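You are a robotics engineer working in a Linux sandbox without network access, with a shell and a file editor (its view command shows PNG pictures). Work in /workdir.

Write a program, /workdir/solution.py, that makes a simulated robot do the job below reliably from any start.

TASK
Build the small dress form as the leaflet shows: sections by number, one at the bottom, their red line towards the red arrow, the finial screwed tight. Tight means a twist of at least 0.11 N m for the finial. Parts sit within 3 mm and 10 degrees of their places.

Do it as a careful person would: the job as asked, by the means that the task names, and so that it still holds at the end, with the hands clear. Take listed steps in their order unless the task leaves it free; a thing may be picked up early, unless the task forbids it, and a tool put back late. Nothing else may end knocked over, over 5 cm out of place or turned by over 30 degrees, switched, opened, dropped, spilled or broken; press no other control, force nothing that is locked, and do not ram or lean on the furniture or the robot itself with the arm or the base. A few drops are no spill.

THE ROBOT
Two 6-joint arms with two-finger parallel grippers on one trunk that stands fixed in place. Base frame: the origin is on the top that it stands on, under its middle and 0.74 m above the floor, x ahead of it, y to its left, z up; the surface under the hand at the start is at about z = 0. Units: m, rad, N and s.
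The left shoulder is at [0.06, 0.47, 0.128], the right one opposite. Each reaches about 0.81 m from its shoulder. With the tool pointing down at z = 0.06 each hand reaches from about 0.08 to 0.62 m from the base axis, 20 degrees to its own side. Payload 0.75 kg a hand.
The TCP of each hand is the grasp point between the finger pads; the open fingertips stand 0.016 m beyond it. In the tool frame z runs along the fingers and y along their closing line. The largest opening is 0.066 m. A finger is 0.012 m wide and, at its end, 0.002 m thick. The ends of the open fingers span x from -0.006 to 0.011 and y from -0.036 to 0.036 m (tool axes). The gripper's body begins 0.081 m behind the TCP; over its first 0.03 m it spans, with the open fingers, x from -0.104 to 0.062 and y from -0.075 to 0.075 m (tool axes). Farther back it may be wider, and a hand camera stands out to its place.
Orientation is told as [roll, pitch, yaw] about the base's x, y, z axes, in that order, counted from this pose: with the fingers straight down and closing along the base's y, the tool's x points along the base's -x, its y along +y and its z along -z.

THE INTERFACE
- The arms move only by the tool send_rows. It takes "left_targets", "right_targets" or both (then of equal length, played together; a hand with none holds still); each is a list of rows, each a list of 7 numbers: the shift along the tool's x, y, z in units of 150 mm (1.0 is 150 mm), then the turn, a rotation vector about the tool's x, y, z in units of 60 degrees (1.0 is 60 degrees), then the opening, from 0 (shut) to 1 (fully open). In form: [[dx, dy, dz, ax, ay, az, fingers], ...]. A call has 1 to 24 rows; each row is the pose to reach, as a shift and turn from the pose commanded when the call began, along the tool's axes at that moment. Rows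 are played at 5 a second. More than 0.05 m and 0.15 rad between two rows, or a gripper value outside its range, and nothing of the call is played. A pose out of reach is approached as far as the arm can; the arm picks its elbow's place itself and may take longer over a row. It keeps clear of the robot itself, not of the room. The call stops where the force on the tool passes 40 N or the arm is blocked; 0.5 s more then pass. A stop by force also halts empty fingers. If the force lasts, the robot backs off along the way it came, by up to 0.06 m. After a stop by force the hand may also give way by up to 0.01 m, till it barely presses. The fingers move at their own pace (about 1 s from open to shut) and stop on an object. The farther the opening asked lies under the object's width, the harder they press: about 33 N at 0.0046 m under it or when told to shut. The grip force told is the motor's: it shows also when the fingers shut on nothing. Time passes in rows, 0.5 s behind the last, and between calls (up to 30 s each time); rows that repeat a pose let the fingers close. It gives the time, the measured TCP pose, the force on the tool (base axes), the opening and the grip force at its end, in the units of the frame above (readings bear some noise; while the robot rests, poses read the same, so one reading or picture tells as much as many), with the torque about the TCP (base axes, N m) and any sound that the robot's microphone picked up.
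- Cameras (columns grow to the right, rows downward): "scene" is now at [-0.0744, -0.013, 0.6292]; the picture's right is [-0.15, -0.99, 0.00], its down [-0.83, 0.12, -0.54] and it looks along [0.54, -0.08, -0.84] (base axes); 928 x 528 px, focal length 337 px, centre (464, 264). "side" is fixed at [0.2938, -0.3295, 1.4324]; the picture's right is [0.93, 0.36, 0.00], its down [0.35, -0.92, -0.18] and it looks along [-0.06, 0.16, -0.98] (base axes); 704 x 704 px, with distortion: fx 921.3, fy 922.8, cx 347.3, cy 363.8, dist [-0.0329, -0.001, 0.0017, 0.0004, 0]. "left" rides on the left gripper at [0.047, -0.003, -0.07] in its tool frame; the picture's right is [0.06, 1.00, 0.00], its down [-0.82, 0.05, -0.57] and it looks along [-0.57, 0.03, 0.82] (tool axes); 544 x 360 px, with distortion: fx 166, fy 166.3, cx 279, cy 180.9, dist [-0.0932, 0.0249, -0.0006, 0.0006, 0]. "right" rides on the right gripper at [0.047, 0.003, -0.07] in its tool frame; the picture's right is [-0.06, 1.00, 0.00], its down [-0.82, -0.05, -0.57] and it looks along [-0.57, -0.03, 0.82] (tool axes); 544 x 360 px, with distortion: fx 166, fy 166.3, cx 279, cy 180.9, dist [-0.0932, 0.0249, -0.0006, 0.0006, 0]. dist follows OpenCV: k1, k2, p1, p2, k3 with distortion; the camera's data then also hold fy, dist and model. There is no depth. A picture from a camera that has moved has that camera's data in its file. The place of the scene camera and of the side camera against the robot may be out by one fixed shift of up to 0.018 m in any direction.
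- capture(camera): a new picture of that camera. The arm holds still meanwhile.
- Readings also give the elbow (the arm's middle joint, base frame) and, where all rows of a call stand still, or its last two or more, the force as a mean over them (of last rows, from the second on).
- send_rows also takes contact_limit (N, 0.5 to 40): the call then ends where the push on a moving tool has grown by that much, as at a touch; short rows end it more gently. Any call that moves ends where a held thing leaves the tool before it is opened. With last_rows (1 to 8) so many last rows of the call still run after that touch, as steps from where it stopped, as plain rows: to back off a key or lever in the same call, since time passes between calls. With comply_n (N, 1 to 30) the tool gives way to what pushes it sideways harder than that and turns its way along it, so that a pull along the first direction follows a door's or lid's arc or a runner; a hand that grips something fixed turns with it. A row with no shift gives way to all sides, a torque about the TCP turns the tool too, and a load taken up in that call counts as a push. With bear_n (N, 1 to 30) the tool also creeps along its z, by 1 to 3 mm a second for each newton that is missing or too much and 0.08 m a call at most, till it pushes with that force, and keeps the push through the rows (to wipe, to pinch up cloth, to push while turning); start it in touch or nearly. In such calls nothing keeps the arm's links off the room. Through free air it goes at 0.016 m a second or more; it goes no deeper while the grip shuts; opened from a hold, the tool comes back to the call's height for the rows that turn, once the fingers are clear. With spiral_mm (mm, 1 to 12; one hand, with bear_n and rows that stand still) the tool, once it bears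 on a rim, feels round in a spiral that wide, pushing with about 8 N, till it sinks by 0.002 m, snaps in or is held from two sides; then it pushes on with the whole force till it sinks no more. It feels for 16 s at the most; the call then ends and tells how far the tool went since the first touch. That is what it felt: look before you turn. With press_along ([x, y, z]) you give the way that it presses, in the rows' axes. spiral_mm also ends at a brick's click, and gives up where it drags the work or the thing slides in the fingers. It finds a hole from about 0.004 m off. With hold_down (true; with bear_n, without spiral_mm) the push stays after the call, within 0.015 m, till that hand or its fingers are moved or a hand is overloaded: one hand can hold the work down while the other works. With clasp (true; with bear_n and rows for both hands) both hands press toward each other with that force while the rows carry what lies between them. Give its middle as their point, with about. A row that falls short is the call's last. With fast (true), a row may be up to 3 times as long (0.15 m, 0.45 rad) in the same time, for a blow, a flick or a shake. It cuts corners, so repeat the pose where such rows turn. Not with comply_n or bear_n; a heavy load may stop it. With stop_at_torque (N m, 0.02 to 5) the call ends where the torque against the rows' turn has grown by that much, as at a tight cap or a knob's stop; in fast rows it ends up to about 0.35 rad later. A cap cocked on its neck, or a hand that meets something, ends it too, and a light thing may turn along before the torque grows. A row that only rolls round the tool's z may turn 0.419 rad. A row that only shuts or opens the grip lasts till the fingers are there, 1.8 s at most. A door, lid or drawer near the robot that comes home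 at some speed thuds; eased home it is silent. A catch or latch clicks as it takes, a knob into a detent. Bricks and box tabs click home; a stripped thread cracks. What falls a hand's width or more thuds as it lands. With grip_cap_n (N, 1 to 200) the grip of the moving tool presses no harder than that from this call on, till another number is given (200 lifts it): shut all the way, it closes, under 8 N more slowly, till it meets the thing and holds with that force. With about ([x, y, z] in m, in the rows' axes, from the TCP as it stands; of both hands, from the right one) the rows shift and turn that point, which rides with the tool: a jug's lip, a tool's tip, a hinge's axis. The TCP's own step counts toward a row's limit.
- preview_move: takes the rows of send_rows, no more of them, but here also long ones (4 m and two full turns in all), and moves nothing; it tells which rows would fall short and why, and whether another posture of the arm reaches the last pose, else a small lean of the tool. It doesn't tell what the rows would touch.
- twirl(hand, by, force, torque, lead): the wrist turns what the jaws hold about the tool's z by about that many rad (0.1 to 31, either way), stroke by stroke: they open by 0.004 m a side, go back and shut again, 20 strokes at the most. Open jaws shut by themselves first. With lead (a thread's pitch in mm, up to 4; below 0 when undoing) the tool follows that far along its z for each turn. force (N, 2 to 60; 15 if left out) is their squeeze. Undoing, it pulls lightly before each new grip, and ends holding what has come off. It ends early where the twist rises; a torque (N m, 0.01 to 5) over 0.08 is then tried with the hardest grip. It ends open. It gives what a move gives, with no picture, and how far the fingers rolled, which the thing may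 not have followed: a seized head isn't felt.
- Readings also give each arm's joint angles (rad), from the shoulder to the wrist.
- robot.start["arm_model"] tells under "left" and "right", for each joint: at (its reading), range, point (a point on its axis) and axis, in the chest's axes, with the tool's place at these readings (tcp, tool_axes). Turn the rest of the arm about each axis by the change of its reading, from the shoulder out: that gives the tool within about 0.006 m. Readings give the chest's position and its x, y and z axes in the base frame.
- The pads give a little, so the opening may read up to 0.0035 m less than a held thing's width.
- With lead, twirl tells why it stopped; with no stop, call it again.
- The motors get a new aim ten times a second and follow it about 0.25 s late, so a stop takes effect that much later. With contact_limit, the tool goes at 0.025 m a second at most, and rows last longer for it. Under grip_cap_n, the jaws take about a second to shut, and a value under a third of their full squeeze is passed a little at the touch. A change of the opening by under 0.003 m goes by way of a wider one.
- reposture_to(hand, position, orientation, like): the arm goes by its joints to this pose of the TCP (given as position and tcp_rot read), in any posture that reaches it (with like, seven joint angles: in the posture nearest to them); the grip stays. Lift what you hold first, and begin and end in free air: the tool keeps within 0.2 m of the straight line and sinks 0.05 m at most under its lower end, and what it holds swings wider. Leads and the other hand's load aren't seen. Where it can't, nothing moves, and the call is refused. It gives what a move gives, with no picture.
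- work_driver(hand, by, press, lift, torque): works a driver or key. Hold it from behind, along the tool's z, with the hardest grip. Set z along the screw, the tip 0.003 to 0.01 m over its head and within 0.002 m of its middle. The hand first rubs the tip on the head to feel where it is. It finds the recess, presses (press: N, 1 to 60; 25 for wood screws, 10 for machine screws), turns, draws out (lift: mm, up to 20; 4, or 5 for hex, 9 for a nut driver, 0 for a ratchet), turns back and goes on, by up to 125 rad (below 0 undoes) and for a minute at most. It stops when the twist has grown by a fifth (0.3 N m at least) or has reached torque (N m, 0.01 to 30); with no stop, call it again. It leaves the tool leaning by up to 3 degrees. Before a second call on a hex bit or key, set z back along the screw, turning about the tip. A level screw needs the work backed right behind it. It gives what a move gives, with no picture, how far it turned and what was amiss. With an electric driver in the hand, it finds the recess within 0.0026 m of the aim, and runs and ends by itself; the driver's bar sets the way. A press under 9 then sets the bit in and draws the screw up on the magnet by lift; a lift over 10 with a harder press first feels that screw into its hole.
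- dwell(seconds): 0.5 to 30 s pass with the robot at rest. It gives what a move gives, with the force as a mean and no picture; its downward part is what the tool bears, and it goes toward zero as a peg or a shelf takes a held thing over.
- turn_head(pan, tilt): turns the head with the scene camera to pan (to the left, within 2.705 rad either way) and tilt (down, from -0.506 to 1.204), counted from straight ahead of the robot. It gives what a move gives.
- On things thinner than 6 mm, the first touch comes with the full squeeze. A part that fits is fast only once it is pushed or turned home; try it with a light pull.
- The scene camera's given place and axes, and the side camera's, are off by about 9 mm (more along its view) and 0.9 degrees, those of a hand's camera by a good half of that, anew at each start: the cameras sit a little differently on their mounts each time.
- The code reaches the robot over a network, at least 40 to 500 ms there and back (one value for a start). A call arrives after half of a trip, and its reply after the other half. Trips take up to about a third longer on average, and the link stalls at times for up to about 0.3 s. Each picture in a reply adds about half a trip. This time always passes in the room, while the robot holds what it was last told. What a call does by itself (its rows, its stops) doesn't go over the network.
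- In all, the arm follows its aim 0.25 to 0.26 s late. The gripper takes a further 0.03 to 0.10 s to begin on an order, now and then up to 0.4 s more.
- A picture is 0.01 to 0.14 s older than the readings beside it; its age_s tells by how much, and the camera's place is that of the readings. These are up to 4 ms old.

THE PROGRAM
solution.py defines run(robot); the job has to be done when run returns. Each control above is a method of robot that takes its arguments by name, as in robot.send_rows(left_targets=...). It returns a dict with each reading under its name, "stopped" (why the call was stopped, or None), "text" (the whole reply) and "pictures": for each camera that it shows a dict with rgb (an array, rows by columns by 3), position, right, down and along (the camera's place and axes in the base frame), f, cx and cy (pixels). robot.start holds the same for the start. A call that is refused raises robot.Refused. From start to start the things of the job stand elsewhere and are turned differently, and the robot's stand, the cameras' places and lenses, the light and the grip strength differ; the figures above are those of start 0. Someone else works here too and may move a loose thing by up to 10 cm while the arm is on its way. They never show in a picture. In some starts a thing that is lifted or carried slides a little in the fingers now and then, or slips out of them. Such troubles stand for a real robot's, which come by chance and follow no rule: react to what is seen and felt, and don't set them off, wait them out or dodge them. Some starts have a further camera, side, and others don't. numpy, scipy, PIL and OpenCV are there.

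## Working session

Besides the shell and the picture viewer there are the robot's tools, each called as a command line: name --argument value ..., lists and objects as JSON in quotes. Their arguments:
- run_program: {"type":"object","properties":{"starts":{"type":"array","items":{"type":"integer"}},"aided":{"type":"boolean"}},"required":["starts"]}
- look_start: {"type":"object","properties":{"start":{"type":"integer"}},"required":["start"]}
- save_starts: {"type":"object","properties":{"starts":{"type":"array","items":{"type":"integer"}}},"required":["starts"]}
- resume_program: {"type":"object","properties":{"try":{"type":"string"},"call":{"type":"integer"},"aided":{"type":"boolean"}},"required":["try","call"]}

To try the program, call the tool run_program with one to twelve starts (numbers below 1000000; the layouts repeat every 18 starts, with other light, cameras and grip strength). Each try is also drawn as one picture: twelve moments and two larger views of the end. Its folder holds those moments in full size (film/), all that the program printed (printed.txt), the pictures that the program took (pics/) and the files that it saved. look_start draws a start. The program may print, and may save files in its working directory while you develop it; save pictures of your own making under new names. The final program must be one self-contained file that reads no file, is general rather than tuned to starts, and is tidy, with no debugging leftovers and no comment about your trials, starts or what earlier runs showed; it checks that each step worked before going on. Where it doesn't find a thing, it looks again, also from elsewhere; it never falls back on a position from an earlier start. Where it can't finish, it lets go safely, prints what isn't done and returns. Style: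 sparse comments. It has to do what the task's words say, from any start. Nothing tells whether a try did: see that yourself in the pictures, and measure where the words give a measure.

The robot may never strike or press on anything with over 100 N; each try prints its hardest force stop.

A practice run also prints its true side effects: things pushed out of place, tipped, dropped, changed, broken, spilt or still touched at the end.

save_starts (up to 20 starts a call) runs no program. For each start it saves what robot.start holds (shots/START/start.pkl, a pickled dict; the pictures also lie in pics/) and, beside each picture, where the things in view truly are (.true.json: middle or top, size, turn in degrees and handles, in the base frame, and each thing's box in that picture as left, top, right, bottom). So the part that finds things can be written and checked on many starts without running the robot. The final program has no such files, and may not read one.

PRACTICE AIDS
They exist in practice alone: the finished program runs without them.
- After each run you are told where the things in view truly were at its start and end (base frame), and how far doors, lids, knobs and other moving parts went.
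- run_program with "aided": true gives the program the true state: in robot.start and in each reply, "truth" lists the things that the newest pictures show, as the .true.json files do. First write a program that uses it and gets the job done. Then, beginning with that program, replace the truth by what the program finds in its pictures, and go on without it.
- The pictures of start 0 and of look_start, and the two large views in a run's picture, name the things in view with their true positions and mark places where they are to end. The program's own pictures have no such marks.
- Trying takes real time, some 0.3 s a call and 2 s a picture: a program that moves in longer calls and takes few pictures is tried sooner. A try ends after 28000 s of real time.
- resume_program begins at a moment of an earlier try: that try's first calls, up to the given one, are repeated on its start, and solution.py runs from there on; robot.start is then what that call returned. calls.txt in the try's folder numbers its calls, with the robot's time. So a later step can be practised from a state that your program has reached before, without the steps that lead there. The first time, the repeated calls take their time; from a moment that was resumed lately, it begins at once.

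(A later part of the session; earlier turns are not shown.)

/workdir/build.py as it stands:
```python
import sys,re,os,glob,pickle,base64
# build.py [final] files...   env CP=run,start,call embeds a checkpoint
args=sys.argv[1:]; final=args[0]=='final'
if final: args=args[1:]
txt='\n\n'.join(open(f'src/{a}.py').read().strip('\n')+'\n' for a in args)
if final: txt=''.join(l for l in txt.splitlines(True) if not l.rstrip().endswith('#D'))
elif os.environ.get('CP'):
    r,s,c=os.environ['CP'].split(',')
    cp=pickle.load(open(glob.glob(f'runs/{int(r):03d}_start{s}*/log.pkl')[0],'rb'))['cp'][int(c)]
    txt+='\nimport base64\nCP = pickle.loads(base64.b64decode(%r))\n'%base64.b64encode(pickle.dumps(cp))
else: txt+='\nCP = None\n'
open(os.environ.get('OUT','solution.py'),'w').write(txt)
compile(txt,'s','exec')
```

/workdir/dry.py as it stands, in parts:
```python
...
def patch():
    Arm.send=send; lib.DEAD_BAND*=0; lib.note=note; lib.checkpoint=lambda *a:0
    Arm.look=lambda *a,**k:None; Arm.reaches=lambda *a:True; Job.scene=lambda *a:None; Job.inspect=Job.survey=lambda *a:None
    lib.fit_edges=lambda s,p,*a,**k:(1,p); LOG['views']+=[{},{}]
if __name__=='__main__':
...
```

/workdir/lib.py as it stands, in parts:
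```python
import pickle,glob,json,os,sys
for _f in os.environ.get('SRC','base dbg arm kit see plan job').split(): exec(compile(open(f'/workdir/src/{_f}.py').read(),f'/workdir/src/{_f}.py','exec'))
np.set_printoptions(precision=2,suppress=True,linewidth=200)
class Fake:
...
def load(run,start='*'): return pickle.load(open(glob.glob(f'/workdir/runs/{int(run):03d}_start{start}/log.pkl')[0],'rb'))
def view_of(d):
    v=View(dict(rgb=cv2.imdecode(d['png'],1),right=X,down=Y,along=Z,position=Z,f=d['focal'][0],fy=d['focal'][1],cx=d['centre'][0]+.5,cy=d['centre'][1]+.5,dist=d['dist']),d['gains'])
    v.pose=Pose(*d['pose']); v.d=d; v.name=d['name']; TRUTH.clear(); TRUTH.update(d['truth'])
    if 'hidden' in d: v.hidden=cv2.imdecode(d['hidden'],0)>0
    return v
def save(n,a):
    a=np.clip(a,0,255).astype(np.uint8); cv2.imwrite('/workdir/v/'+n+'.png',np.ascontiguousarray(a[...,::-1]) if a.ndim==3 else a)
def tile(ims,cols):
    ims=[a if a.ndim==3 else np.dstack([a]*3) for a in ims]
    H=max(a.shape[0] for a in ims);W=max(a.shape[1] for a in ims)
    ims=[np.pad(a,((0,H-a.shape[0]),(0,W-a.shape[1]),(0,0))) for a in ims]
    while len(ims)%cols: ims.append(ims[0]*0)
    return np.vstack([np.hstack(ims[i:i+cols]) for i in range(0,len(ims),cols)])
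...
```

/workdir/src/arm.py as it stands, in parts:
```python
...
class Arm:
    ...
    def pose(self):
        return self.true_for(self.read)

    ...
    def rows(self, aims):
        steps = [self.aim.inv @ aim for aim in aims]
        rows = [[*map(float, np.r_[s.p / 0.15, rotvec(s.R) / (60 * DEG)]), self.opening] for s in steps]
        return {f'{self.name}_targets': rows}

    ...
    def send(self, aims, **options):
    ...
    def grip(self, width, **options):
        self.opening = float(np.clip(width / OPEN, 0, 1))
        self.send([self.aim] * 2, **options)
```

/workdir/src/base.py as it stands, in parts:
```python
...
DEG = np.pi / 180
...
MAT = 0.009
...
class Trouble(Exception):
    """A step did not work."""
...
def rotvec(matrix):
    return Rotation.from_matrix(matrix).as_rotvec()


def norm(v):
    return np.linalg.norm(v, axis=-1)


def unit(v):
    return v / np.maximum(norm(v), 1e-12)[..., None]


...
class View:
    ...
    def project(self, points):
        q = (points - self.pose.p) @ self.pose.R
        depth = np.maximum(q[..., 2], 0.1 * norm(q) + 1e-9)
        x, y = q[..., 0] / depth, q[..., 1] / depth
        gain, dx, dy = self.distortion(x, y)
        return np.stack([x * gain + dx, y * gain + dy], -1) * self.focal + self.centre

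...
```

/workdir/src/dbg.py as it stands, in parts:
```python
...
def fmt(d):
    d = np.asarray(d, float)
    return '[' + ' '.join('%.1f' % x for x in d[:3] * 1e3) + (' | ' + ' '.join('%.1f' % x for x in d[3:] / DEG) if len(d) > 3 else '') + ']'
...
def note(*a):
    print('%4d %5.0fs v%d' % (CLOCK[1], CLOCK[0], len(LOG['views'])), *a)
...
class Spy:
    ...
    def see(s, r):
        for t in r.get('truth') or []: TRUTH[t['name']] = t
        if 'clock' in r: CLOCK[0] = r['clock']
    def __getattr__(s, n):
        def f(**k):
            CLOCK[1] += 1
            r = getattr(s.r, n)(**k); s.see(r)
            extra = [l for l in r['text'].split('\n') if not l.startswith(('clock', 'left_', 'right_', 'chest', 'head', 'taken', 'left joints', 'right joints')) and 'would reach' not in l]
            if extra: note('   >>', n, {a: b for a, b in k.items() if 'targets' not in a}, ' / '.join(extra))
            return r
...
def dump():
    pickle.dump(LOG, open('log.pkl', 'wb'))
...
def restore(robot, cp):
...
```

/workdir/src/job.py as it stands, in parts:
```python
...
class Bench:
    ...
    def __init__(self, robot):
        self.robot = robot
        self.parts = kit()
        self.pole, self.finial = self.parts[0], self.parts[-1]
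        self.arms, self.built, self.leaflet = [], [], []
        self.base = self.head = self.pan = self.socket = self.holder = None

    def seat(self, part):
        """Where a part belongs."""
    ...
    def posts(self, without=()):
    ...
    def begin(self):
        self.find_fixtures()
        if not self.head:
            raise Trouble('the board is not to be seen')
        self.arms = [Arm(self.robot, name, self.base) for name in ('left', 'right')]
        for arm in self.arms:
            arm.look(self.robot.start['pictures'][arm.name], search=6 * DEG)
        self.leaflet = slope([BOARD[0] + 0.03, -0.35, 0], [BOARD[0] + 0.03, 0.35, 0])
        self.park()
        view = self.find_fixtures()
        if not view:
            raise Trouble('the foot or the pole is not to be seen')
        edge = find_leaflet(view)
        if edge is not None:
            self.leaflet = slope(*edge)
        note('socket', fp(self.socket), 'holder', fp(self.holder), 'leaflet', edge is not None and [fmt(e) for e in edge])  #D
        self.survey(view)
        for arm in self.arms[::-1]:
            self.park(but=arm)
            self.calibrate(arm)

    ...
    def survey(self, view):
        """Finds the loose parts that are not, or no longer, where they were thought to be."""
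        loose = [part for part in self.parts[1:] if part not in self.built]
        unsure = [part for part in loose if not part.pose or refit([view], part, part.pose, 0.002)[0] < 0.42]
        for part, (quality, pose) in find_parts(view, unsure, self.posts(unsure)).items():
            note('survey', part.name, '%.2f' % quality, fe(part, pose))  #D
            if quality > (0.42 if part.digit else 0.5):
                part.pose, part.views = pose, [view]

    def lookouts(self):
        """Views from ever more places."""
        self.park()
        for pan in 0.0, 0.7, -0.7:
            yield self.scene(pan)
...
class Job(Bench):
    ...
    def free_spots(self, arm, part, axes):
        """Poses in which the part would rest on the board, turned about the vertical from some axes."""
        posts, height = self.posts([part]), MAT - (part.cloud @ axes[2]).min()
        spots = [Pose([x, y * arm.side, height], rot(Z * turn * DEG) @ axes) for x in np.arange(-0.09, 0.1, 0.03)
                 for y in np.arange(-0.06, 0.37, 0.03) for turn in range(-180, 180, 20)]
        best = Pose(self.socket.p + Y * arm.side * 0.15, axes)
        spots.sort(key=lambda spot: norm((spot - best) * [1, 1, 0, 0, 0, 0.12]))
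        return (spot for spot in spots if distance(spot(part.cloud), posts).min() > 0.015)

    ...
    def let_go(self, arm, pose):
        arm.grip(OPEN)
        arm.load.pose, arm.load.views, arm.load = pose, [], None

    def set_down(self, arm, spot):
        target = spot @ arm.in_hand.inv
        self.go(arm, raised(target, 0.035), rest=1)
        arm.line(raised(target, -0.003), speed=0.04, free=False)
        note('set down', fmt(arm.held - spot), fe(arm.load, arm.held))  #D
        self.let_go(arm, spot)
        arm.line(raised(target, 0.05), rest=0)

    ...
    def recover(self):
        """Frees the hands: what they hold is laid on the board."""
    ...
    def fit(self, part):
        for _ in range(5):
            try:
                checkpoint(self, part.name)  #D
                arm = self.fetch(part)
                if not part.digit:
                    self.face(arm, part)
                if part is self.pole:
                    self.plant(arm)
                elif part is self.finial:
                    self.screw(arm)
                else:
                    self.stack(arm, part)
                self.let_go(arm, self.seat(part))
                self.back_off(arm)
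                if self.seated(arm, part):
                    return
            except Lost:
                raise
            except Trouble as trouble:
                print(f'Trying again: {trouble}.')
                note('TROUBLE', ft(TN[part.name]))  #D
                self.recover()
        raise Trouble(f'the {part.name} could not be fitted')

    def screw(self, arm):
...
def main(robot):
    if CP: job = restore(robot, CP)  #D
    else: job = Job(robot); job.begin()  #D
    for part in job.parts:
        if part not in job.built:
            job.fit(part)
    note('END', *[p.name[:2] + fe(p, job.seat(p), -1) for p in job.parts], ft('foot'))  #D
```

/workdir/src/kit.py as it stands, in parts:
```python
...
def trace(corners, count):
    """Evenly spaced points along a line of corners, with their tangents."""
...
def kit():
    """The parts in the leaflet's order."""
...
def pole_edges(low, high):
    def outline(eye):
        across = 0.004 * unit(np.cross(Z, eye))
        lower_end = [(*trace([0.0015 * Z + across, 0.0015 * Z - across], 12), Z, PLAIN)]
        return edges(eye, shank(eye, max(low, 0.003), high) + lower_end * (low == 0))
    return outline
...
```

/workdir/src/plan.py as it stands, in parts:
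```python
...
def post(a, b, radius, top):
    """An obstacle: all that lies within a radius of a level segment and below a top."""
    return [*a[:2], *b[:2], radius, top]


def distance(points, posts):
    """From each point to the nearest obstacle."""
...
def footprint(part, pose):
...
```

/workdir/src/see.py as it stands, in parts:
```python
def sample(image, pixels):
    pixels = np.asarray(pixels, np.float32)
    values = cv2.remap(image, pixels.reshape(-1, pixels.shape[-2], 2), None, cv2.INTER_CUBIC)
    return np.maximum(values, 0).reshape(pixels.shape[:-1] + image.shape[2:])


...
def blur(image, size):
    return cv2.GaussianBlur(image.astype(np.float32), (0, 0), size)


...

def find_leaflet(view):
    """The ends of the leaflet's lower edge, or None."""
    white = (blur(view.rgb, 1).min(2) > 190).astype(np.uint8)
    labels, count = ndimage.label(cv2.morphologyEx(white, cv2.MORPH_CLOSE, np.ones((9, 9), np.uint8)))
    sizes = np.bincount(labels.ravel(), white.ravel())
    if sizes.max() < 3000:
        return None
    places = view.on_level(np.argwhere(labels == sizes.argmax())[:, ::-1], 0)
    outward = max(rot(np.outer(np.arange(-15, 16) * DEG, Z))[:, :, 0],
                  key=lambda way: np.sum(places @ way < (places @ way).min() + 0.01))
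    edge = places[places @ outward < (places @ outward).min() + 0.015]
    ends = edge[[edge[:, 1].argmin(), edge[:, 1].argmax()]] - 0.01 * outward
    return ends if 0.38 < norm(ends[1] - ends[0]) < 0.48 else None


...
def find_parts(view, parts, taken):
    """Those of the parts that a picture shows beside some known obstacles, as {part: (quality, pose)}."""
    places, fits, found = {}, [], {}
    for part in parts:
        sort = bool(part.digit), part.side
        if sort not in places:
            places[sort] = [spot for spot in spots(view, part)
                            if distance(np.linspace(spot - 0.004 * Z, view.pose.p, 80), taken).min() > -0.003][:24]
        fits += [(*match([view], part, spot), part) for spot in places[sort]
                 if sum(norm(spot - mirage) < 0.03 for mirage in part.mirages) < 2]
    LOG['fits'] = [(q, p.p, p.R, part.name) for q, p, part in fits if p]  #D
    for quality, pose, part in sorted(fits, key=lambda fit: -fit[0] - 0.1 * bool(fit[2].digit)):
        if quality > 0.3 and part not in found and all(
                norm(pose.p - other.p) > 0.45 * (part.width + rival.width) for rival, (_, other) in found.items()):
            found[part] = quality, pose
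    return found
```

View /workdir/runs/018_start8/film.png

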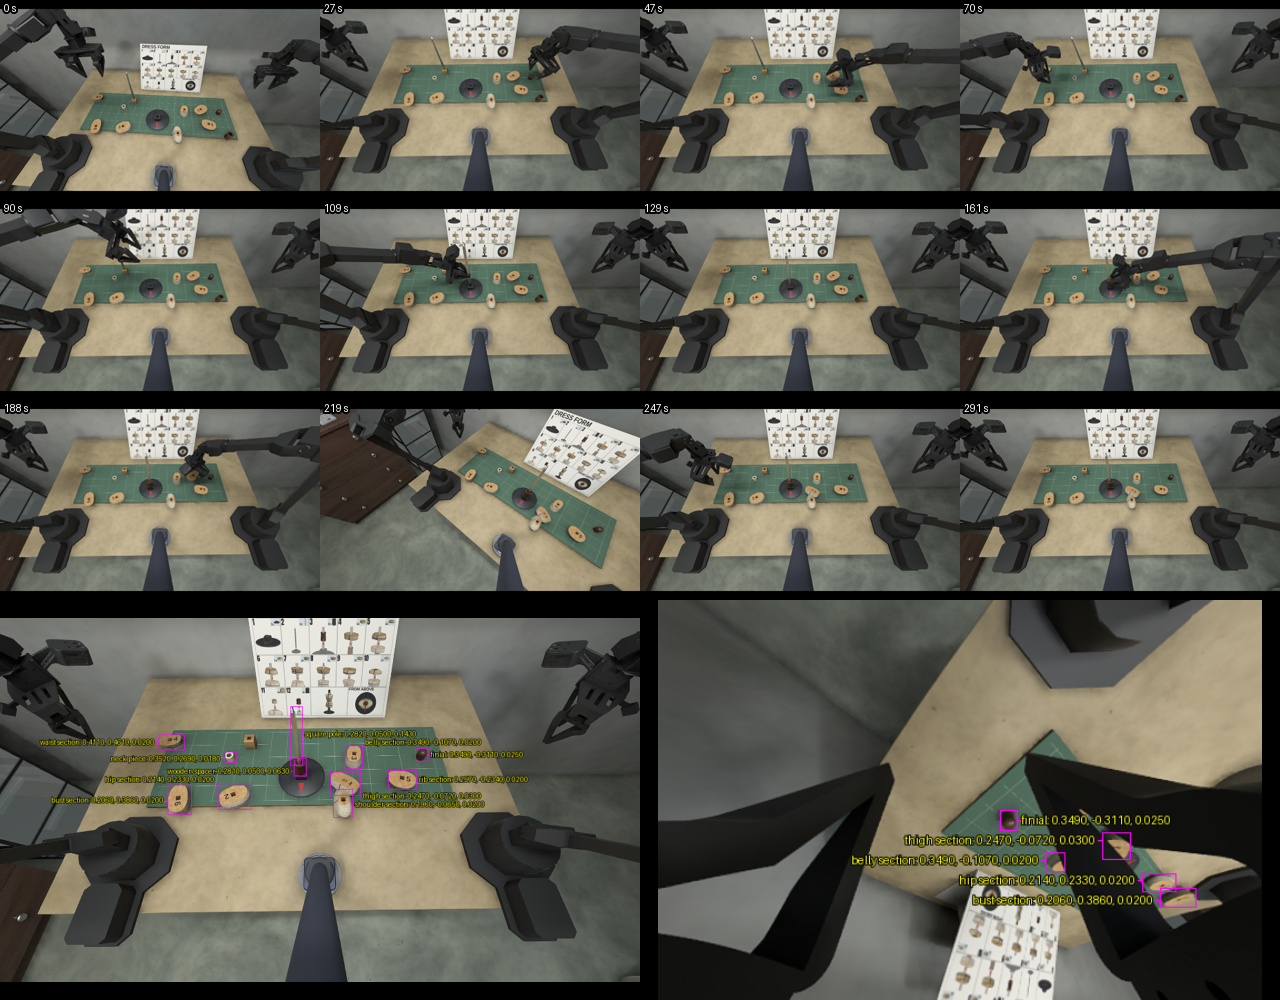

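```bash
cd /workdir && export OMP_NUM_THREADS=1 && cat > t.py <<'E'
from lib import *
L=load(18,12); v=view_of(L['views'][3])
white = (blur(v.rgb, 1).min(2) > 190).astype(np.uint8)
save('a',tile([v.rgb,white*255.],1))
E
python3 t.py
```

```text
(no output)
```

View /workdir/v/a.png

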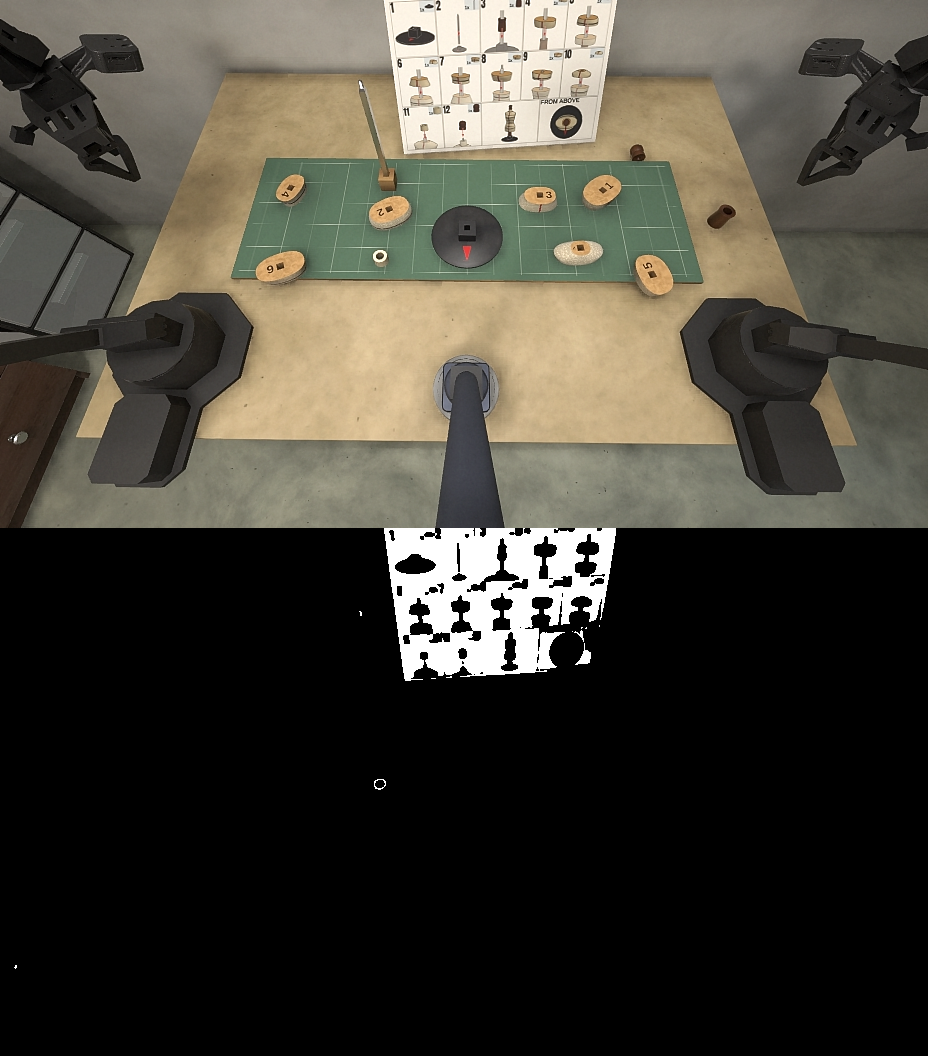

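```bash
cd /workdir && export OMP_NUM_THREADS=1 && python3 - <<'E'
def sub(f,a,b):
    s=open(f).read(); assert s.count(a)==1,(f,a,s.count(a)); open(f,'w').write(s.replace(a,b))
sub('src/see.py',"""def find_leaflet(view):
    \"\"\"The ends of the leaflet's lower edge, or None.\"\"\"
    white = (blur(view.rgb, 1).min(2) > 190).astype(np.uint8)""","""def find_leaflet(view, brightness):
    \"\"\"The ends of the leaflet's lower edge, or None.\"\"\"
    white = (blur(view.rgb, 1).min(2) > brightness).astype(np.uint8)""")
sub('src/see.py',"return ends if 0.38 < norm(ends[1] - ends[0]) < 0.48 else None","return list(ends) if 0.4 < norm(ends[1] - ends[0]) < 0.47 else None")
sub('src/job.py',"""        edge = find_leaflet(view)
        if edge is not None:
""","""        edge = find_leaflet(view, 185) or find_leaflet(view, 170) or find_leaflet(view, 155)
        if edge:
""")
sub('src/see.py',"""np.linspace(spot - 0.004 * Z, view.pose.p, 80), taken)""","""np.linspace(spot - 0.004 * Z, view.pose.p, 80)[:40], taken)""")
sub('src/kit.py',"lower_end * (low == 0)","([] if low else lower_end)")
sub('src/kit.py',"trace([0.0015 * Z + across, 0.0015 * Z - across], 12)","trace([across, -across], 12)")
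sub('src/arm.py',"""        steps = [self.aim.inv @ aim for aim in aims]
        rows = [[*map(float, np.r_[s.p / 0.15, rotvec(s.R) / (60 * DEG)]), self.opening] for s in steps]
""","""        rows, turn = [], np.zeros(3)
        for aim in aims:
            step = self.aim.inv @ aim
            short = rotvec(step.R)
            turn = min(short, short - 2 * np.pi * unit(short), key=lambda way: norm(way - turn))
            rows.append([*map(float, np.r_[step.p / 0.15, turn / (60 * DEG)]), self.opening])
""")
sub('src/arm.py',"""        self.send([self.aim] * 2, **options)""","""        with contextlib.suppress(Stopped):
            self.send([self.aim] * 2, **options)""")
sub('src/dbg.py',"'would reach' not in l","'every row is in reach' not in l")
sub('src/job.py',"""        self.base = self.head = self.pan = self.socket = self.holder = None
""","""        self.base = self.head = self.pan = self.socket = self.holder = None
        self.strays = []
""")
sub('src/job.py',"""                part.pose, part.views = pose, [view]

""","""                part.pose, part.views = pose, [view]
        if view.pose.p[2] > 0.45:
            self.strays = find_strays(view, self.posts())
            note('strays', len(self.strays), [p.name for p in loose if not p.pose])  #D

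""")
sub('src/job.py',"posts, height = self.posts([part]), MAT","posts, height = self.posts([part]) + self.strays, MAT")
open('src/see.py','a').write('''

def find_strays(view, taken):
    """Obstacles for whatever covers the mat besides the known ones."""
    places = np.array(list(itertools.product(np.arange(-0.13, 0.131, 0.01), np.arange(-0.42, 0.421, 0.01), [MAT])))
    places = places[sample(blur(view.green, 2), view.project(places)) < 0.1]
    sight = np.linspace(places, view.pose.p, 160)[:80]
    return [post(place, place, 0.01, 0.035) for place in places[distance(sight, taken).min(0) > 0.005]]
''')
E
cat > t.py <<'E'
from lib import *
import lib
for s in 8,12,1:
    L=load(18,s); v=view_of(L['views'][3]); cp=L['cp'][32]; j=restore(Fake(s),cp); j.strays=[]
    for p in j.parts[1:]: p.pose=None
    print([ (lambda e: e and [fmt(x) for x in e])(find_leaflet(v,b)) for b in (185,170,155)])
    t=time.time(); j.survey(v); print(time.time()-t)
    j.parts[8].pose=None; print(len(find_strays(v,j.posts())))
E
python3 t.py | grep -v "survey section [1-6]"
```

```text
[['[198.6 -279.8 0.0]', '[206.4 144.6 0.0]'], ['[198.6 -279.8 0.0]', '[206.4 147.0 0.0]'], ['[195.4 -279.4 0.0]', '[203.1 146.6 0.0]']]
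  32     0s v0 survey finial 0.78 <-0.1 0.8 0.0 t0/0>
  32     0s v0 survey neck piece 0.77 <0.5 0.0 -0.1 t0/0>
  32     0s v0 survey section 7 0.64 <1.0 1.0 -0.1 y-1 t0/0>
  32     0s v0 survey spacer 0.69 <0.4 0.4 -0.2 t0/0>
  32     0s v0 strays 0 []
13.293639659881592
19
[None, ['[205.8 -284.1 0.0]', '[163.5 137.9 0.0]'], ['[205.9 -286.4 0.0]', '[160.7 137.7 0.0]']]
  32     0s v0 survey finial 0.77 <0.1 0.9 -0.5 t90/90>
  32     0s v0 survey neck piece 0.76 <0.4 0.2 -0.0 t0/0>
  32     0s v0 survey section 7 0.63 <0.3 -0.1 -0.1 y-0 t0/0>
  32     0s v0 survey spacer 0.72 <0.1 -0.1 -0.3 t0/0>
  32     0s v0 strays 0 []
12.724815845489502
35
[['[194.3 -97.7 0.0]', '[202.2 329.2 0.0]'], ['[191.1 -97.6 0.0]', '[199.0 328.6 0.0]'], ['[191.1 -97.6 0.0]', '[199.0 328.6 0.0]']]
  32     0s v0 survey finial 0.83 <-0.4 0.9 0.1 t0/0>
  32     0s v0 survey neck piece 0.77 <0.5 0.1 -0.1 t0/0>
  32     0s v0 survey section 7 0.64 <1.5 0.5 -0.0 y-2 t0/0>
  32     0s v0 survey spacer 0.68 <-7.8 2.9 7.0 t100/90>
  32     0s v0 strays 6 []
17.557652950286865
35
```

```bash
cd /workdir && export OMP_NUM_THREADS=1 && cat > sub.py <<'E'
def sub(f,a,b):
    f='/workdir/src/'+f+'.py' if '.' not in f else f
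    s=open(f).read(); assert s.count(a)==1,(f,a,s.count(a)); open(f,'w').write(s.replace(a,b))
E
python3 - <<'E'
from sub import sub
sub('job',"""        self.let_go(arm, spot)
""","""        if (arm.held - spot)[2] > 0.007:
            self.strays.append(footprint(arm.load, spot))
            raise Trouble(f'the {arm.load.name} does not come down on the board')
        self.let_go(arm, spot)
""")
sub('job',"""        for _ in range(5):
            try:
                checkpoint""","""        for attempt in range(6):
            try:
                if attempt:
                    self.recover()
                checkpoint""")
sub('job',"""  #D
                self.recover()
""","""  #D
""")
sub('dry.py',"lib.fit_edges=lambda s,p,*a,**k:(1,p)","lib.fit_edges=lambda s,p,*a,**k:([o(np.array([.1,.05,.3])) for _,o in s] and 1,p)")
E
cat > src/x0.py <<'E'
def run(robot):
    import traceback
    try: main(Spy(robot))
    except Exception: traceback.print_exc(file=__import__('sys').stdout)
    finally: dump(); print(('.' * 250 + '\n') * 8)
E
python3 dry.py 1 && python3 build.py base dbg arm kit see plan job x0
```

```text
1 pe:l54 sr:r56> sr:r56 s1:r0> s1:r56 s2:l0> s2:l56 s3:r56 s4:l42 s5:r0> s5:r42 s6:l0> s6:l42 s7:r42 ne:l42 fl:r54 842s cpu 12
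```

run_program --starts '[8,12,1,7,17,6]' --aided true

```text
start 8: the program ran to its end; ended at 1082 s after 440 calls; force stops 0; side effects: none; picture: runs/019_start8/film.png
truly, at the start (base frame, m): wooden spacer middle [0.201, -0.324, 0.029], turned 134.0 degrees; thigh section middle [0.355, -0.205, 0.02], turned 125.0 degrees; hip section middle [0.214, 0.233, 0.02], turned 115.0 degrees; belly section middle [0.349, -0.107, 0.02], turned 173.0 degrees; waist section middle [0.411, 0.461, 0.02], turned -82.0 degrees; rib section middle [0.257, -0.234, 0.02], turned -105.0 degrees; bust section middle [0.206, 0.386, 0.02], turned -168.0 degrees; shoulder section middle [0.197, -0.064, 0.02], turned -176.0 degrees; neck piece middle [0.352, 0.269, 0.018], turned -51.0 degrees; square pole middle [0.402, 0.21, 0.133], turned -90.0 degrees; finial middle [0.349, -0.311, 0.025], turned 42.0 degrees; form foot middle [0.282, 0.05, 0.026], turned -90.0 degrees; dress form kit board middle [0.332, 0.05, 0.022], turned -90.0 degrees
truly, at the end (base frame, m): wooden spacer middle [0.282, 0.05, 0.063], turned 90.0 degrees; thigh section middle [0.284, 0.05, 0.094], turned -92.0 degrees; hip section middle [0.283, 0.05, 0.116], turned -93.0 degrees; belly section middle [0.282, 0.05, 0.138], turned -93.0 degrees; waist section middle [0.28, 0.05, 0.16], turned -94.0 degrees; rib section middle [0.277, 0.05, 0.181], turned -93.0 degrees; bust section middle [0.277, 0.05, 0.203], turned -95.0 degrees; shoulder section middle [0.281, 0.05, 0.225], turned -92.0 degrees; neck piece middle [0.282, 0.05, 0.245], turned -172.0 degrees; square pole middle [0.282, 0.05, 0.143], turned -93.0 degrees; finial middle [0.281, 0.05, 0.272], turned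 10.0 degrees
ED finial 0.63 [-0.7 -0.1 0.4 | 0.0 0.0 0.0] true <-1.2 -0.2 1.0 t0/0> pole (true [-50.0 0.0 143.0] yaw -93 tilt 0)
 440  1081s v75 strays 0 []
 440  1081s v75 END po<-0.2 -0.2 -0.5 t0/0> sp<-0.2 -0.2 -0.0 t0/0> se<-0.1 -0.2 -0.0 y-2 t0/0> se<-1.1 -0.2 0.0 y-3 t0/0> se<-0.3 -0.2 0.0 y-3 t0/0> se<-0.8 -0.2 0.0 y-4 t0/0> se<-0.6 -0.2 -1.0 y-3 t0/0> se<-1.1 -0.2 -1.0 y-5 t0/0> se<-0.7 -0.2 -1.0 y-2 t0/0> ne<-0.2 -0.2 -1.0 t0/0> fi<-1.2 -0.2 1.0 t0/0> (true [-50.0 0.0 26.0] yaw -90 tilt 0)
..........................................................................................................................................................................................................................................................
..........................................................................................................................................................................................................................................................
..........................................................................................................................................................................................................................................................
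..........................................................................................................................................................................................................................................................
..........................................................................................................................................................................................................................................................
..........................................................................................................................................................................................................................................................
..........................................................................................................................................................................................................................................................
..........................................................................................................................................................................................................................................................

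start 12: the program ran to its end; ended at 1100 s after 474 calls; force stops 0; side effects: none; picture: runs/019_start12/film.png
truly, at the start (base frame, m): wooden spacer middle [0.326, -0.491, 0.02], turned -1.0 degrees; thigh section middle [0.38, -0.266, 0.02], turned -50.0 degrees; hip section middle [0.327, 0.149, 0.02], turned 117.0 degrees; belly section middle [0.366, -0.142, 0.02], turned -88.0 degrees; waist section middle [0.377, 0.351, 0.02], turned 159.0 degrees; rib section middle [0.198, -0.331, 0.02], turned 16.0 degrees; bust section middle [0.21, 0.334, 0.02], turned 112.0 degrees; shoulder section middle [0.25, -0.207, 0.02], turned 95.0 degrees; neck piece middle [0.23, 0.158, 0.018], turned -137.0 degrees; square pole middle [0.402, 0.16, 0.133], turned -90.0 degrees; finial middle [0.491, -0.363, 0.014], turned 92.0 degrees; form foot middle [0.282, 0.0, 0.026], turned -90.0 degrees; dress form kit board middle [0.332, 0.0, 0.022], turned -90.0 degrees; dress form leaflet middle [0.604, -0.062, 0.133], turned -85.0 degrees
truly, at the end (base frame, m): wooden spacer middle [0.282, 0.001, 0.063], turned -6.0 degrees; thigh section middle [0.283, 0.0, 0.094], turned -92.0 degrees; hip section middle [0.284, 0.0, 0.116], turned -93.0 degrees; belly section middle [0.282, 0.0, 0.138], turned -92.0 degrees; waist section middle [0.28, 0.0, 0.16], turned -92.0 degrees; rib section middle [0.277, 0.0, 0.181], turned -90.0 degrees; bust section middle [0.277, 0.0, 0.203], turned -93.0 degrees; shoulder section middle [0.281, 0.0, 0.225], turned -91.0 degrees; neck piece middle [0.281, 0.0, 0.245], turned 124.0 degrees; square pole middle [0.282, 0.0, 0.143], turned -91.0 degrees; finial middle [0.281, 0.0, 0.272], turned 115.0 degrees
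 PLACED finial 0.67 [-0.4 -0.4 0.7 | 0.0 0.0 0.0] true <-0.6 -0.1 1.0 t0/0> pole (true [-50.0 0.0 143.0] yaw -91 tilt 0)
 474  1099s v80 strays 0 []
 474  1099s v80 END po<0.4 -0.1 -0.5 t0/0> sp<0.4 0.9 -0.0 t0/0> se<-0.5 -0.1 -0.0 y-2 t0/0> se<0.5 -0.1 0.0 y-3 t0/0> se<0.2 -0.1 0.0 y-2 t0/0> se<-0.2 -0.1 0.0 y-2 t0/0> se<-0.0 -0.1 -1.0 y-0 t0/0> se<-0.5 -0.1 -1.0 y-3 t0/0> se<-0.1 -0.1 -1.0 y-1 t0/0> ne<-0.6 -0.1 -1.0 t0/0> fi<-0.6 -0.1 1.0 t0/0> (true [-50.0 0.0 26.0] yaw -90 tilt 0)
..........................................................................................................................................................................................................................................................
..........................................................................................................................................................................................................................................................
..........................................................................................................................................................................................................................................................
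..........................................................................................................................................................................................................................................................
..........................................................................................................................................................................................................................................................
..........................................................................................................................................................................................................................................................
..........................................................................................................................................................................................................................................................
..........................................................................................................................................................................................................................................................

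start 1: the program ran to its end; ended at 1067 s after 492 calls; force stops 0; side effects: none; picture: runs/019_start1/film.png
truly, at the start (base frame, m): wooden spacer middle [0.449, -0.227, 0.015], turned 92.0 degrees; thigh section middle [0.297, -0.266, 0.02], turned 78.0 degrees; hip section middle [0.242, 0.19, 0.02], turned -36.0 degrees; belly section middle [0.301, -0.154, 0.02], turned -121.0 degrees; waist section middle [0.322, 0.302, 0.02], turned 179.0 degrees; rib section middle [0.138, -0.234, 0.019], turned -145.0 degrees; bust section middle [0.136, 0.314, 0.019], turned 145.0 degrees; shoulder section middle [0.163, -0.117, 0.02], turned 139.0 degrees; neck piece middle [0.264, 0.357, 0.018], turned -175.0 degrees; square pole middle [0.352, 0.21, 0.133], turned -90.0 degrees; finial middle [0.373, -0.379, 0.025], turned -52.0 degrees; form foot middle [0.232, 0.05, 0.026], turned -90.0 degrees; dress form kit board middle [0.282, 0.05, 0.022], turned -90.0 degrees; dress form leaflet middle [0.565, 0.159, 0.133], turned -92.0 degrees
truly, at the end (base frame, m): wooden spacer middle [0.232, 0.05, 0.063], turned 125.0 degrees; thigh section middle [0.234, 0.05, 0.094], turned -92.0 degrees; hip section middle [0.234, 0.05, 0.116], turned -91.0 degrees; belly section middle [0.232, 0.05, 0.138], turned -90.0 degrees; waist section middle [0.23, 0.05, 0.16], turned -92.0 degrees; rib section middle [0.227, 0.05, 0.181], turned -92.0 degrees; bust section middle [0.227, 0.05, 0.203], turned -93.0 degrees; shoulder section middle [0.231, 0.05, 0.225], turned -91.0 degrees; neck piece middle [0.232, 0.049, 0.245], turned -179.0 degrees; square pole middle [0.232, 0.05, 0.143], turned -89.0 degrees; finial middle [0.231, 0.049, 0.272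], turned 115.0 degrees
80 PLACED finial 0.68 [-0.4 -1.0 0.8 | 0.0 0.0 0.0] true <-0.6 -1.2 1.0 t0/0> pole (true [-50.0 0.0 143.0] yaw -89 tilt 0)
 492  1067s v80 strays 5 []
 492  1067s v80 END po<0.4 -0.2 -0.5 t0/0> sp<0.4 -0.2 -0.0 t0/0> se<0.5 -0.2 -0.0 y-2 t0/0> se<0.5 -0.2 0.0 y-1 t0/0> se<0.2 -0.2 0.0 y0 t0/0> se<-0.2 -0.2 0.0 y-2 t0/0> se<-0.0 -0.2 -1.0 y-2 t0/0> se<-0.5 -0.2 -1.0 y-3 t0/0> se<-0.1 -0.2 -1.0 y-1 t0/0> ne<0.4 -1.2 -1.0 t0/0> fi<-0.6 -1.2 1.0 t0/0> (true [-50.0 0.0 26.0] yaw -91 tilt 0)
..........................................................................................................................................................................................................................................................
..........................................................................................................................................................................................................................................................
..........................................................................................................................................................................................................................................................
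..........................................................................................................................................................................................................................................................
..........................................................................................................................................................................................................................................................
..........................................................................................................................................................................................................................................................
..........................................................................................................................................................................................................................................................
..........................................................................................................................................................................................................................................................

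start 7: the program ran to its end; ended at 1060 s after 494 calls; force stops 0; side effects: none; picture: runs/019_start7/film.png
truly, at the start (base frame, m): wooden spacer middle [0.098, -0.121, 0.02], turned 4.0 degrees; thigh section middle [0.379, -0.399, 0.02], turned 4.0 degrees; hip section middle [0.245, 0.119, 0.02], turned -174.0 degrees; belly section middle [0.373, -0.188, 0.02], turned 177.0 degrees; waist section middle [0.359, 0.214, 0.02], turned -124.0 degrees; rib section middle [0.168, -0.371, 0.02], turned 12.0 degrees; bust section middle [0.261, 0.26, 0.02], turned 118.0 degrees; shoulder section middle [0.241, -0.263, 0.02], turned -133.0 degrees; neck piece middle [0.319, 0.371, 0.018], turned -28.0 degrees; square pole middle [0.352, 0.11, 0.133], turned -90.0 degrees; finial middle [0.218, -0.576, 0.016], turned -74.0 degrees; dress form kit board middle [0.282, -0.05, 0.022], turned -90.0 degrees; form foot middle [0.232, -0.05, 0.026], turned -90.0 degrees; dress form leaflet middle [0.542, -0.055, 0.133], turned -89.0 degrees
truly, at the end (base frame, m): wooden spacer middle [0.232, -0.05, 0.063], turned -68.0 degrees; thigh section middle [0.233, -0.05, 0.094], turned -93.0 degrees; hip section middle [0.234, -0.05, 0.116], turned -94.0 degrees; belly section middle [0.232, -0.05, 0.138], turned -93.0 degrees; waist section middle [0.23, -0.05, 0.16], turned -93.0 degrees; rib section middle [0.226, -0.05, 0.181], turned -94.0 degrees; bust section middle [0.227, -0.05, 0.203], turned -95.0 degrees; shoulder section middle [0.231, -0.05, 0.225], turned -92.0 degrees; neck piece middle [0.232, -0.051, 0.245], turned -180.0 degrees; square pole middle [0.231, -0.05, 0.143], turned 178.0 degrees; finial middle [0.231, -0.05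, 0.272], turned 132.0 degrees
PLACED finial 0.66 [-0.7 -0.7 0.5 | 0.0 0.0 0.0] true <-0.8 -0.1 1.0 t0/0> pole (true [-51.0 0.0 143.0] yaw 178 tilt 0)
 494  1060s v80 strays 5 []
 494  1060s v80 END po<-0.8 -0.1 -0.5 t0/0> sp<0.2 -0.1 -0.0 t0/0> se<-0.7 -0.1 -0.0 y-3 t0/0> se<0.3 -0.1 0.0 y-4 t0/0> se<0.1 -0.1 0.0 y-3 t0/0> se<-0.4 -0.1 0.0 y-3 t0/0> se<-1.2 -0.1 -1.0 y-4 t0/0> se<-0.7 -0.1 -1.0 y-5 t0/0> se<-0.3 -0.1 -1.0 y-2 t0/0> ne<0.2 -1.1 -1.0 t0/0> fi<-0.8 -0.1 1.0 t0/0> (true [-50.0 0.0 26.0] yaw -90 tilt 0)
..........................................................................................................................................................................................................................................................
..........................................................................................................................................................................................................................................................
..........................................................................................................................................................................................................................................................
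..........................................................................................................................................................................................................................................................
..........................................................................................................................................................................................................................................................
..........................................................................................................................................................................................................................................................
..........................................................................................................................................................................................................................................................
..........................................................................................................................................................................................................................................................

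start 17: the program ran to its end; ended at 1048 s after 480 calls; force stops 0; side effects: none; picture: runs/019_start17/film.png
truly, at the start (base frame, m): wooden spacer middle [0.17, -0.377, 0.029], turned -90.0 degrees; thigh section middle [0.299, -0.224, 0.02], turned -17.0 degrees; hip section middle [0.24, 0.14, 0.02], turned 148.0 degrees; belly section middle [0.368, -0.089, 0.02], turned 129.0 degrees; waist section middle [0.26, 0.246, 0.02], turned 169.0 degrees; rib section middle [0.155, -0.297, 0.02], turned -51.0 degrees; bust section middle [0.145, 0.273, 0.02], turned -37.0 degrees; shoulder section middle [0.13, -0.147, 0.018], turned -44.0 degrees; neck piece middle [0.115, 0.103, 0.009], turned 179.0 degrees; square pole middle [0.352, 0.16, 0.133], turned -90.0 degrees; finial middle [0.362, -0.347, 0.025], turned 108.0 degrees; form foot middle [0.232, 0.0, 0.026], turned -90.0 degrees; dress form kit board middle [0.282, 0.0, 0.022], turned -90.0 degrees; dress form leaflet middle [0.567, -0.006, 0.133], turned -86.0 degrees
truly, at the end (base frame, m): wooden spacer middle [0.232, 0.0, 0.063], turned -124.0 degrees; thigh section middle [0.233, 0.0, 0.094], turned -93.0 degrees; hip section middle [0.234, 0.0, 0.116], turned -93.0 degrees; belly section middle [0.232, 0.0, 0.138], turned -93.0 degrees; waist section middle [0.23, 0.0, 0.16], turned -93.0 degrees; rib section middle [0.227, 0.0, 0.181], turned -92.0 degrees; bust section middle [0.227, 0.0, 0.203], turned -93.0 degrees; shoulder section middle [0.231, 0.0, 0.225], turned -92.0 degrees; neck piece middle [0.231, 0.0, 0.245], turned -125.0 degrees; square pole middle [0.232, 0.0, 0.143], turned 177.0 degrees; finial middle [0.232, 0.0, 0.272], turned -91.0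 degrees
 PLACED finial 0.66 [-0.7 -0.3 0.9 | 0.0 0.0 0.0] true <0.1 -0.1 1.0 t0/0> pole (true [-50.0 0.0 143.0] yaw 177 tilt 0)
 480  1048s v76 strays 0 []
 480  1048s v76 END po<0.1 -0.1 -0.5 t0/0> sp<0.1 -0.1 -0.0 t0/0> se<-0.8 -0.1 -0.0 y-3 t0/0> se<0.2 -0.1 0.0 y-3 t0/0> se<-0.0 -0.1 0.0 y-3 t0/0> se<-0.5 -0.1 0.0 y-3 t0/0> se<-0.3 -0.1 -1.0 y-2 t0/0> se<-0.8 -0.1 -1.0 y-3 t0/0> se<-0.4 -0.1 -1.0 y-2 t0/0> ne<-0.9 -0.1 -1.0 t0/0> fi<0.1 -0.1 1.0 t0/0> (true [-50.0 0.0 26.0] yaw -90 tilt 0)
..........................................................................................................................................................................................................................................................
..........................................................................................................................................................................................................................................................
..........................................................................................................................................................................................................................................................
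..........................................................................................................................................................................................................................................................
..........................................................................................................................................................................................................................................................
..........................................................................................................................................................................................................................................................
..........................................................................................................................................................................................................................................................
..........................................................................................................................................................................................................................................................

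start 6: the program ran to its end; ended at 583 s after 300 calls; force stops 0; side effects: none; picture: runs/019_start6/film.png
truly, at the start (base frame, m): wooden spacer middle [0.448, -0.203, 0.015], turned 87.0 degrees; thigh section middle [0.322, -0.172, 0.02], turned 65.0 degrees; hip section middle [0.237, 0.193, 0.02], turned 101.0 degrees; belly section middle [0.38, -0.045, 0.02], turned -156.0 degrees; waist section middle [0.338, 0.426, 0.02], turned -5.0 degrees; rib section middle [0.237, -0.312, 0.02], turned 51.0 degrees; bust section middle [0.131, 0.33, 0.018], turned 41.0 degrees; shoulder section middle [0.214, -0.149, 0.02], turned 83.0 degrees; neck piece middle [0.416, 0.382, 0.018], turned 102.0 degrees; square pole middle [0.352, 0.21, 0.133], turned -90.0 degrees; finial middle [0.336, -0.411, 0.013], turned 176.0 degrees; dress form kit board middle [0.282, 0.05, 0.022], turned -90.0 degrees; form foot middle [0.232, 0.05, 0.026], turned -90.0 degrees; dress form leaflet middle [0.54, 0.12, 0.133], turned -91.0 degrees
truly, at the end (base frame, m): wooden spacer middle [0.232, 0.05, 0.063], turned 3.0 degrees; thigh section middle [0.234, 0.05, 0.094], turned -90.0 degrees; hip section middle [0.234, 0.05, 0.116], turned -91.0 degrees; belly section middle [0.232, 0.05, 0.138], turned -91.0 degrees; waist section middle [0.23, 0.051, 0.16], turned -91.0 degrees; rib section middle [0.226, 0.051, 0.182], turned -90.0 degrees; bust section middle [0.13, 0.33, 0.018], turned 41.0 degrees; shoulder section middle [0.215, -0.149, 0.02], turned 83.0 degrees; neck piece middle [0.416, 0.382, 0.018], turned 102.0 degrees; square pole middle [0.232, 0.051, 0.143], turned -90.0 degrees; finial middle [0.336, -0.411, 0.013], turned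 176.0 degrees
22, 0.209] rad about the base axes)
 300   577s v62 rejected left lean 45
Traceback (most recent call last):
  File "solution.py", line 1488, in run
    try: main(Spy(robot))
         ~~~~^^^^^^^^^^^^
  File "solution.py", line 1482, in main
    job.fit(part)
    ~~~~~~~^^^^^^
  File "solution.py", line 1418, in fit
    arm = self.fetch(part)
  File "solution.py", line 1235, in fetch
    raise Lost(f'no hand can get at the {part.name}')
<run_path>.Lost: no hand can get at the section 6
..........................................................................................................................................................................................................................................................
..........................................................................................................................................................................................................................................................
..........................................................................................................................................................................................................................................................
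..........................................................................................................................................................................................................................................................
..........................................................................................................................................................................................................................................................
..........................................................................................................................................................................................................................................................
..........................................................................................................................................................................................................................................................
..........................................................................................................................................................................................................................................................
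```

```bash
cd /workdir; cp -r src old/src_019; grep -h "stroke\|stopped at\|>> send" runs/019_start8/printed.txt | cut -c1-230 | sed 's/(true \[-50.0 0.0 26.0\]/(foot/; s/(true \[-50.0 0.0 143.0\]/(pole/' | tail -50
```

```text
 257   571s v59    >> send_rows {} stopped in row 5 (right hand): the held thing left the tool; the commanded pose is now the measured one
 329   729s v73 stroke 0 [2.7 -1.6 -1.3] [-0.7 0.8 0.1] 0.18 (true [-49.0 1.0 278.0] yaw -87 tilt 0) (pole yaw -93 tilt 0) (foot yaw -90 tilt 0)
 333   743s v73 stroke 1 [0.2 0.1 -0.2] [0.3 -0.1 1.0] 0.20 (true [-50.0 -1.0 277.0] yaw 173 tilt 0) (pole yaw -94 tilt 0) (foot yaw -90 tilt 0)
 337   755s v73 stroke 2 [0.6 -0.9 -1.5] [-0.6 0.1 -0.2] 0.19 (true [-50.0 0.0 277.0] yaw 74 tilt 0) (pole yaw -94 tilt 0) (foot yaw -90 tilt 0)
 341   767s v73 stroke 3 [0.0 0.1 0.5] [0.2 -0.2 1.4] 0.21 (true [-51.0 -1.0 277.0] yaw -27 tilt 0) (pole yaw -94 tilt 0) (foot yaw -90 tilt 0)
 345   779s v73 stroke 4 [0.5 0.3 0.2] [0.1 0.3 0.9] 0.15 (true [-51.0 0.0 277.0] yaw -126 tilt 0) (true [-51.0 0.0 143.0] yaw -94 tilt 0) (foot yaw -90 tilt 0)
 349   793s v73 stroke 5 [-0.1 -0.8 -0.2] [-0.3 -0.0 0.2] 0.15 (true [-51.0 0.0 276.0] yaw 134 tilt 0) (pole yaw -94 tilt 0) (foot yaw -90 tilt 0)
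 353   807s v73 stroke 6 [0.5 -0.1 0.6] [0.4 0.2 1.0] 0.16 (true [-50.0 0.0 276.0] yaw 35 tilt 0) (pole yaw -94 tilt 0) (foot yaw -90 tilt 0)
 357   818s v73 stroke 7 [0.1 0.6 -0.2] [0.4 0.5 0.2] 0.15 (true [-51.0 0.0 276.0] yaw -65 tilt 0) (true [-51.0 0.0 143.0] yaw -94 tilt 0) (foot yaw -90 tilt 0)
 361   833s v73 stroke 8 [0.5 -0.6 -0.5] [-0.4 -0.6 0.1] 0.21 (true [-51.0 -1.0 276.0] yaw -165 tilt 0) (pole yaw -94 tilt 0) (foot yaw -90 tilt 0)
 365   845s v73 stroke 9 [0.0 0.6 1.1] [1.0 0.1 1.6] 0.15 (true [-50.0 0.0 275.0] yaw 96 tilt 0) (pole yaw -94 tilt 0) (foot yaw -90 tilt 0)
 369   859s v73 stroke 10 [-0.7 0.7 -0.5] [0.6 -0.4 0.6] 0.22 (true [-52.0 -1.0 275.0] yaw -4 tilt 0) (true [-51.0 -1.0 143.0] yaw -93 tilt 0) (foot yaw -90 tilt 0)
 373   873s v73 stroke 11 [0.7 0.2 -0.3] [-0.3 0.4 0.9] 0.28 (true [-51.0 0.0 275.0] yaw -102 tilt 0) (true [-51.0 0.0 142.0] yaw -94 tilt 0) (foot yaw -90 tilt 0)
 377   887s v73 stroke 12 [-0.7 -0.0 0.4] [0.9 -0.0 1.2] 0.25 (true [-50.0 -1.0 274.0] yaw 159 tilt 0) (true [-50.0 0.0 142.0] yaw -94 tilt 0) (foot yaw -90 tilt 0)
 381   899s v73 stroke 13 [-0.3 -0.6 0.2] [0.0 -0.0 1.6] 0.15 (true [-51.0 0.0 274.0] yaw 59 tilt 0) (true [-51.0 0.0 142.0] yaw -94 tilt 0) (foot yaw -90 tilt 0)
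 385   913s v73 stroke 14 [0.1 0.1 -0.3] [0.7 -0.1 0.4] 0.18 (true [-51.0 0.0 274.0] yaw -41 tilt 0) (true [-50.0 0.0 142.0] yaw -94 tilt 0) (foot yaw -90 tilt 0)
 389   924s v73 stroke 15 [-0.3 -0.1 0.0] [-0.6 -0.7 1.0] 0.16 (true [-52.0 -1.0 274.0] yaw -140 tilt 0) (true [-51.0 -1.0 142.0] yaw -94 tilt 0) (foot yaw -90 tilt 0)
 393   938s v73 stroke 16 [0.9 0.2 0.2] [-0.3 -0.5 0.8] 0.19 (true [-51.0 -1.0 273.0] yaw 122 tilt 0) (true [-51.0 0.0 142.0] yaw -94 tilt 0) (foot yaw -90 tilt 0)
 397   952s v73 stroke 17 [-0.2 0.3 -0.4] [0.8 0.3 0.9] 0.16 (true [-50.0 0.0 273.0] yaw 21 tilt 0) (true [-50.0 0.0 142.0] yaw -94 tilt 0) (foot yaw -90 tilt 0)
 401   968s v73 stroke 18 [0.5 0.3 0.7] [0.6 0.2 2.1] 0.12 (true [-51.0 0.0 273.0] yaw -78 tilt 0) (true [-51.0 0.0 142.0] yaw -94 tilt 0) (foot yaw -90 tilt 0)
 405   981s v73 stroke 19 [-0.5 -1.0 -0.4] [-0.9 0.3 0.8] 0.18 (true [-51.0 0.0 272.0] yaw -177 tilt 0) (true [-51.0 0.0 142.0] yaw -94 tilt 0) (foot yaw -90 tilt 0)
 409   995s v73 stroke 20 [-0.3 0.1 0.2] [-0.4 -0.0 0.5] 0.16 (true [-51.0 0.0 272.0] yaw 83 tilt 0) (true [-51.0 0.0 142.0] yaw -94 tilt 0) (foot yaw -90 tilt 0)
 413  1009s v73 stroke 21 [0.6 0.4 -0.5] [0.4 0.1 -0.4] 0.27 (true [-51.0 0.0 272.0] yaw 8 tilt 0) (true [-51.0 0.0 142.0] yaw -94 tilt 0) (foot yaw -90 tilt 0)
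 417  1022s v73 stroke 22 [0.4 -0.7 -0.2] [0.0 -0.3 -1.6] 0.31 (true [-51.0 -1.0 272.0] yaw 8 tilt 0) (true [-51.0 0.0 143.0] yaw -94 tilt 0) (foot yaw -90 tilt 0)
 421  1036s v73 stroke 23 [-0.6 0.0 0.2] [-0.4 0.3 -1.9] 0.26 (true [-51.0 0.0 272.0] yaw 8 tilt 0) (true [-51.0 0.0 143.0] yaw -94 tilt 0) (foot yaw -90 tilt 0)
 425  1046s v73    >> send_rows {'stop_at_torque': 0.12} stopped in row 5 (right hand): the torque grew by the amount asked; the commanded pose is now the measured one
 426  1047s v73 stopped at [-4.3 0.2 1.2 | 0.0 -0.3 -21.0]
 427  1051s v73 stroke 24 [-0.8 0.6 0.2] [-0.1 2.3 -1.4] 0.20 (true [-51.0 0.0 272.0] yaw 13 tilt 0) (true [-51.0 0.0 143.0] yaw -90 tilt 0) (foot yaw -90 tilt 0)
 431  1060s v73    >> send_rows {'stop_at_torque': 0.12} stopped in row 4 (right hand): the torque grew by the amount asked; the commanded pose is now the measured one
 432  1062s v73 stopped at [-3.8 -0.3 2.0 | 0.0 -0.5 -21.0]
 433  1066s v73 stroke 25 [3.0 -1.8 -1.0] [-1.7 3.4 -1.8] 0.24 (true [-51.0 0.0 272.0] yaw 10 tilt 0) (pole yaw -93 tilt 0) (foot yaw -90 tilt 0)
```

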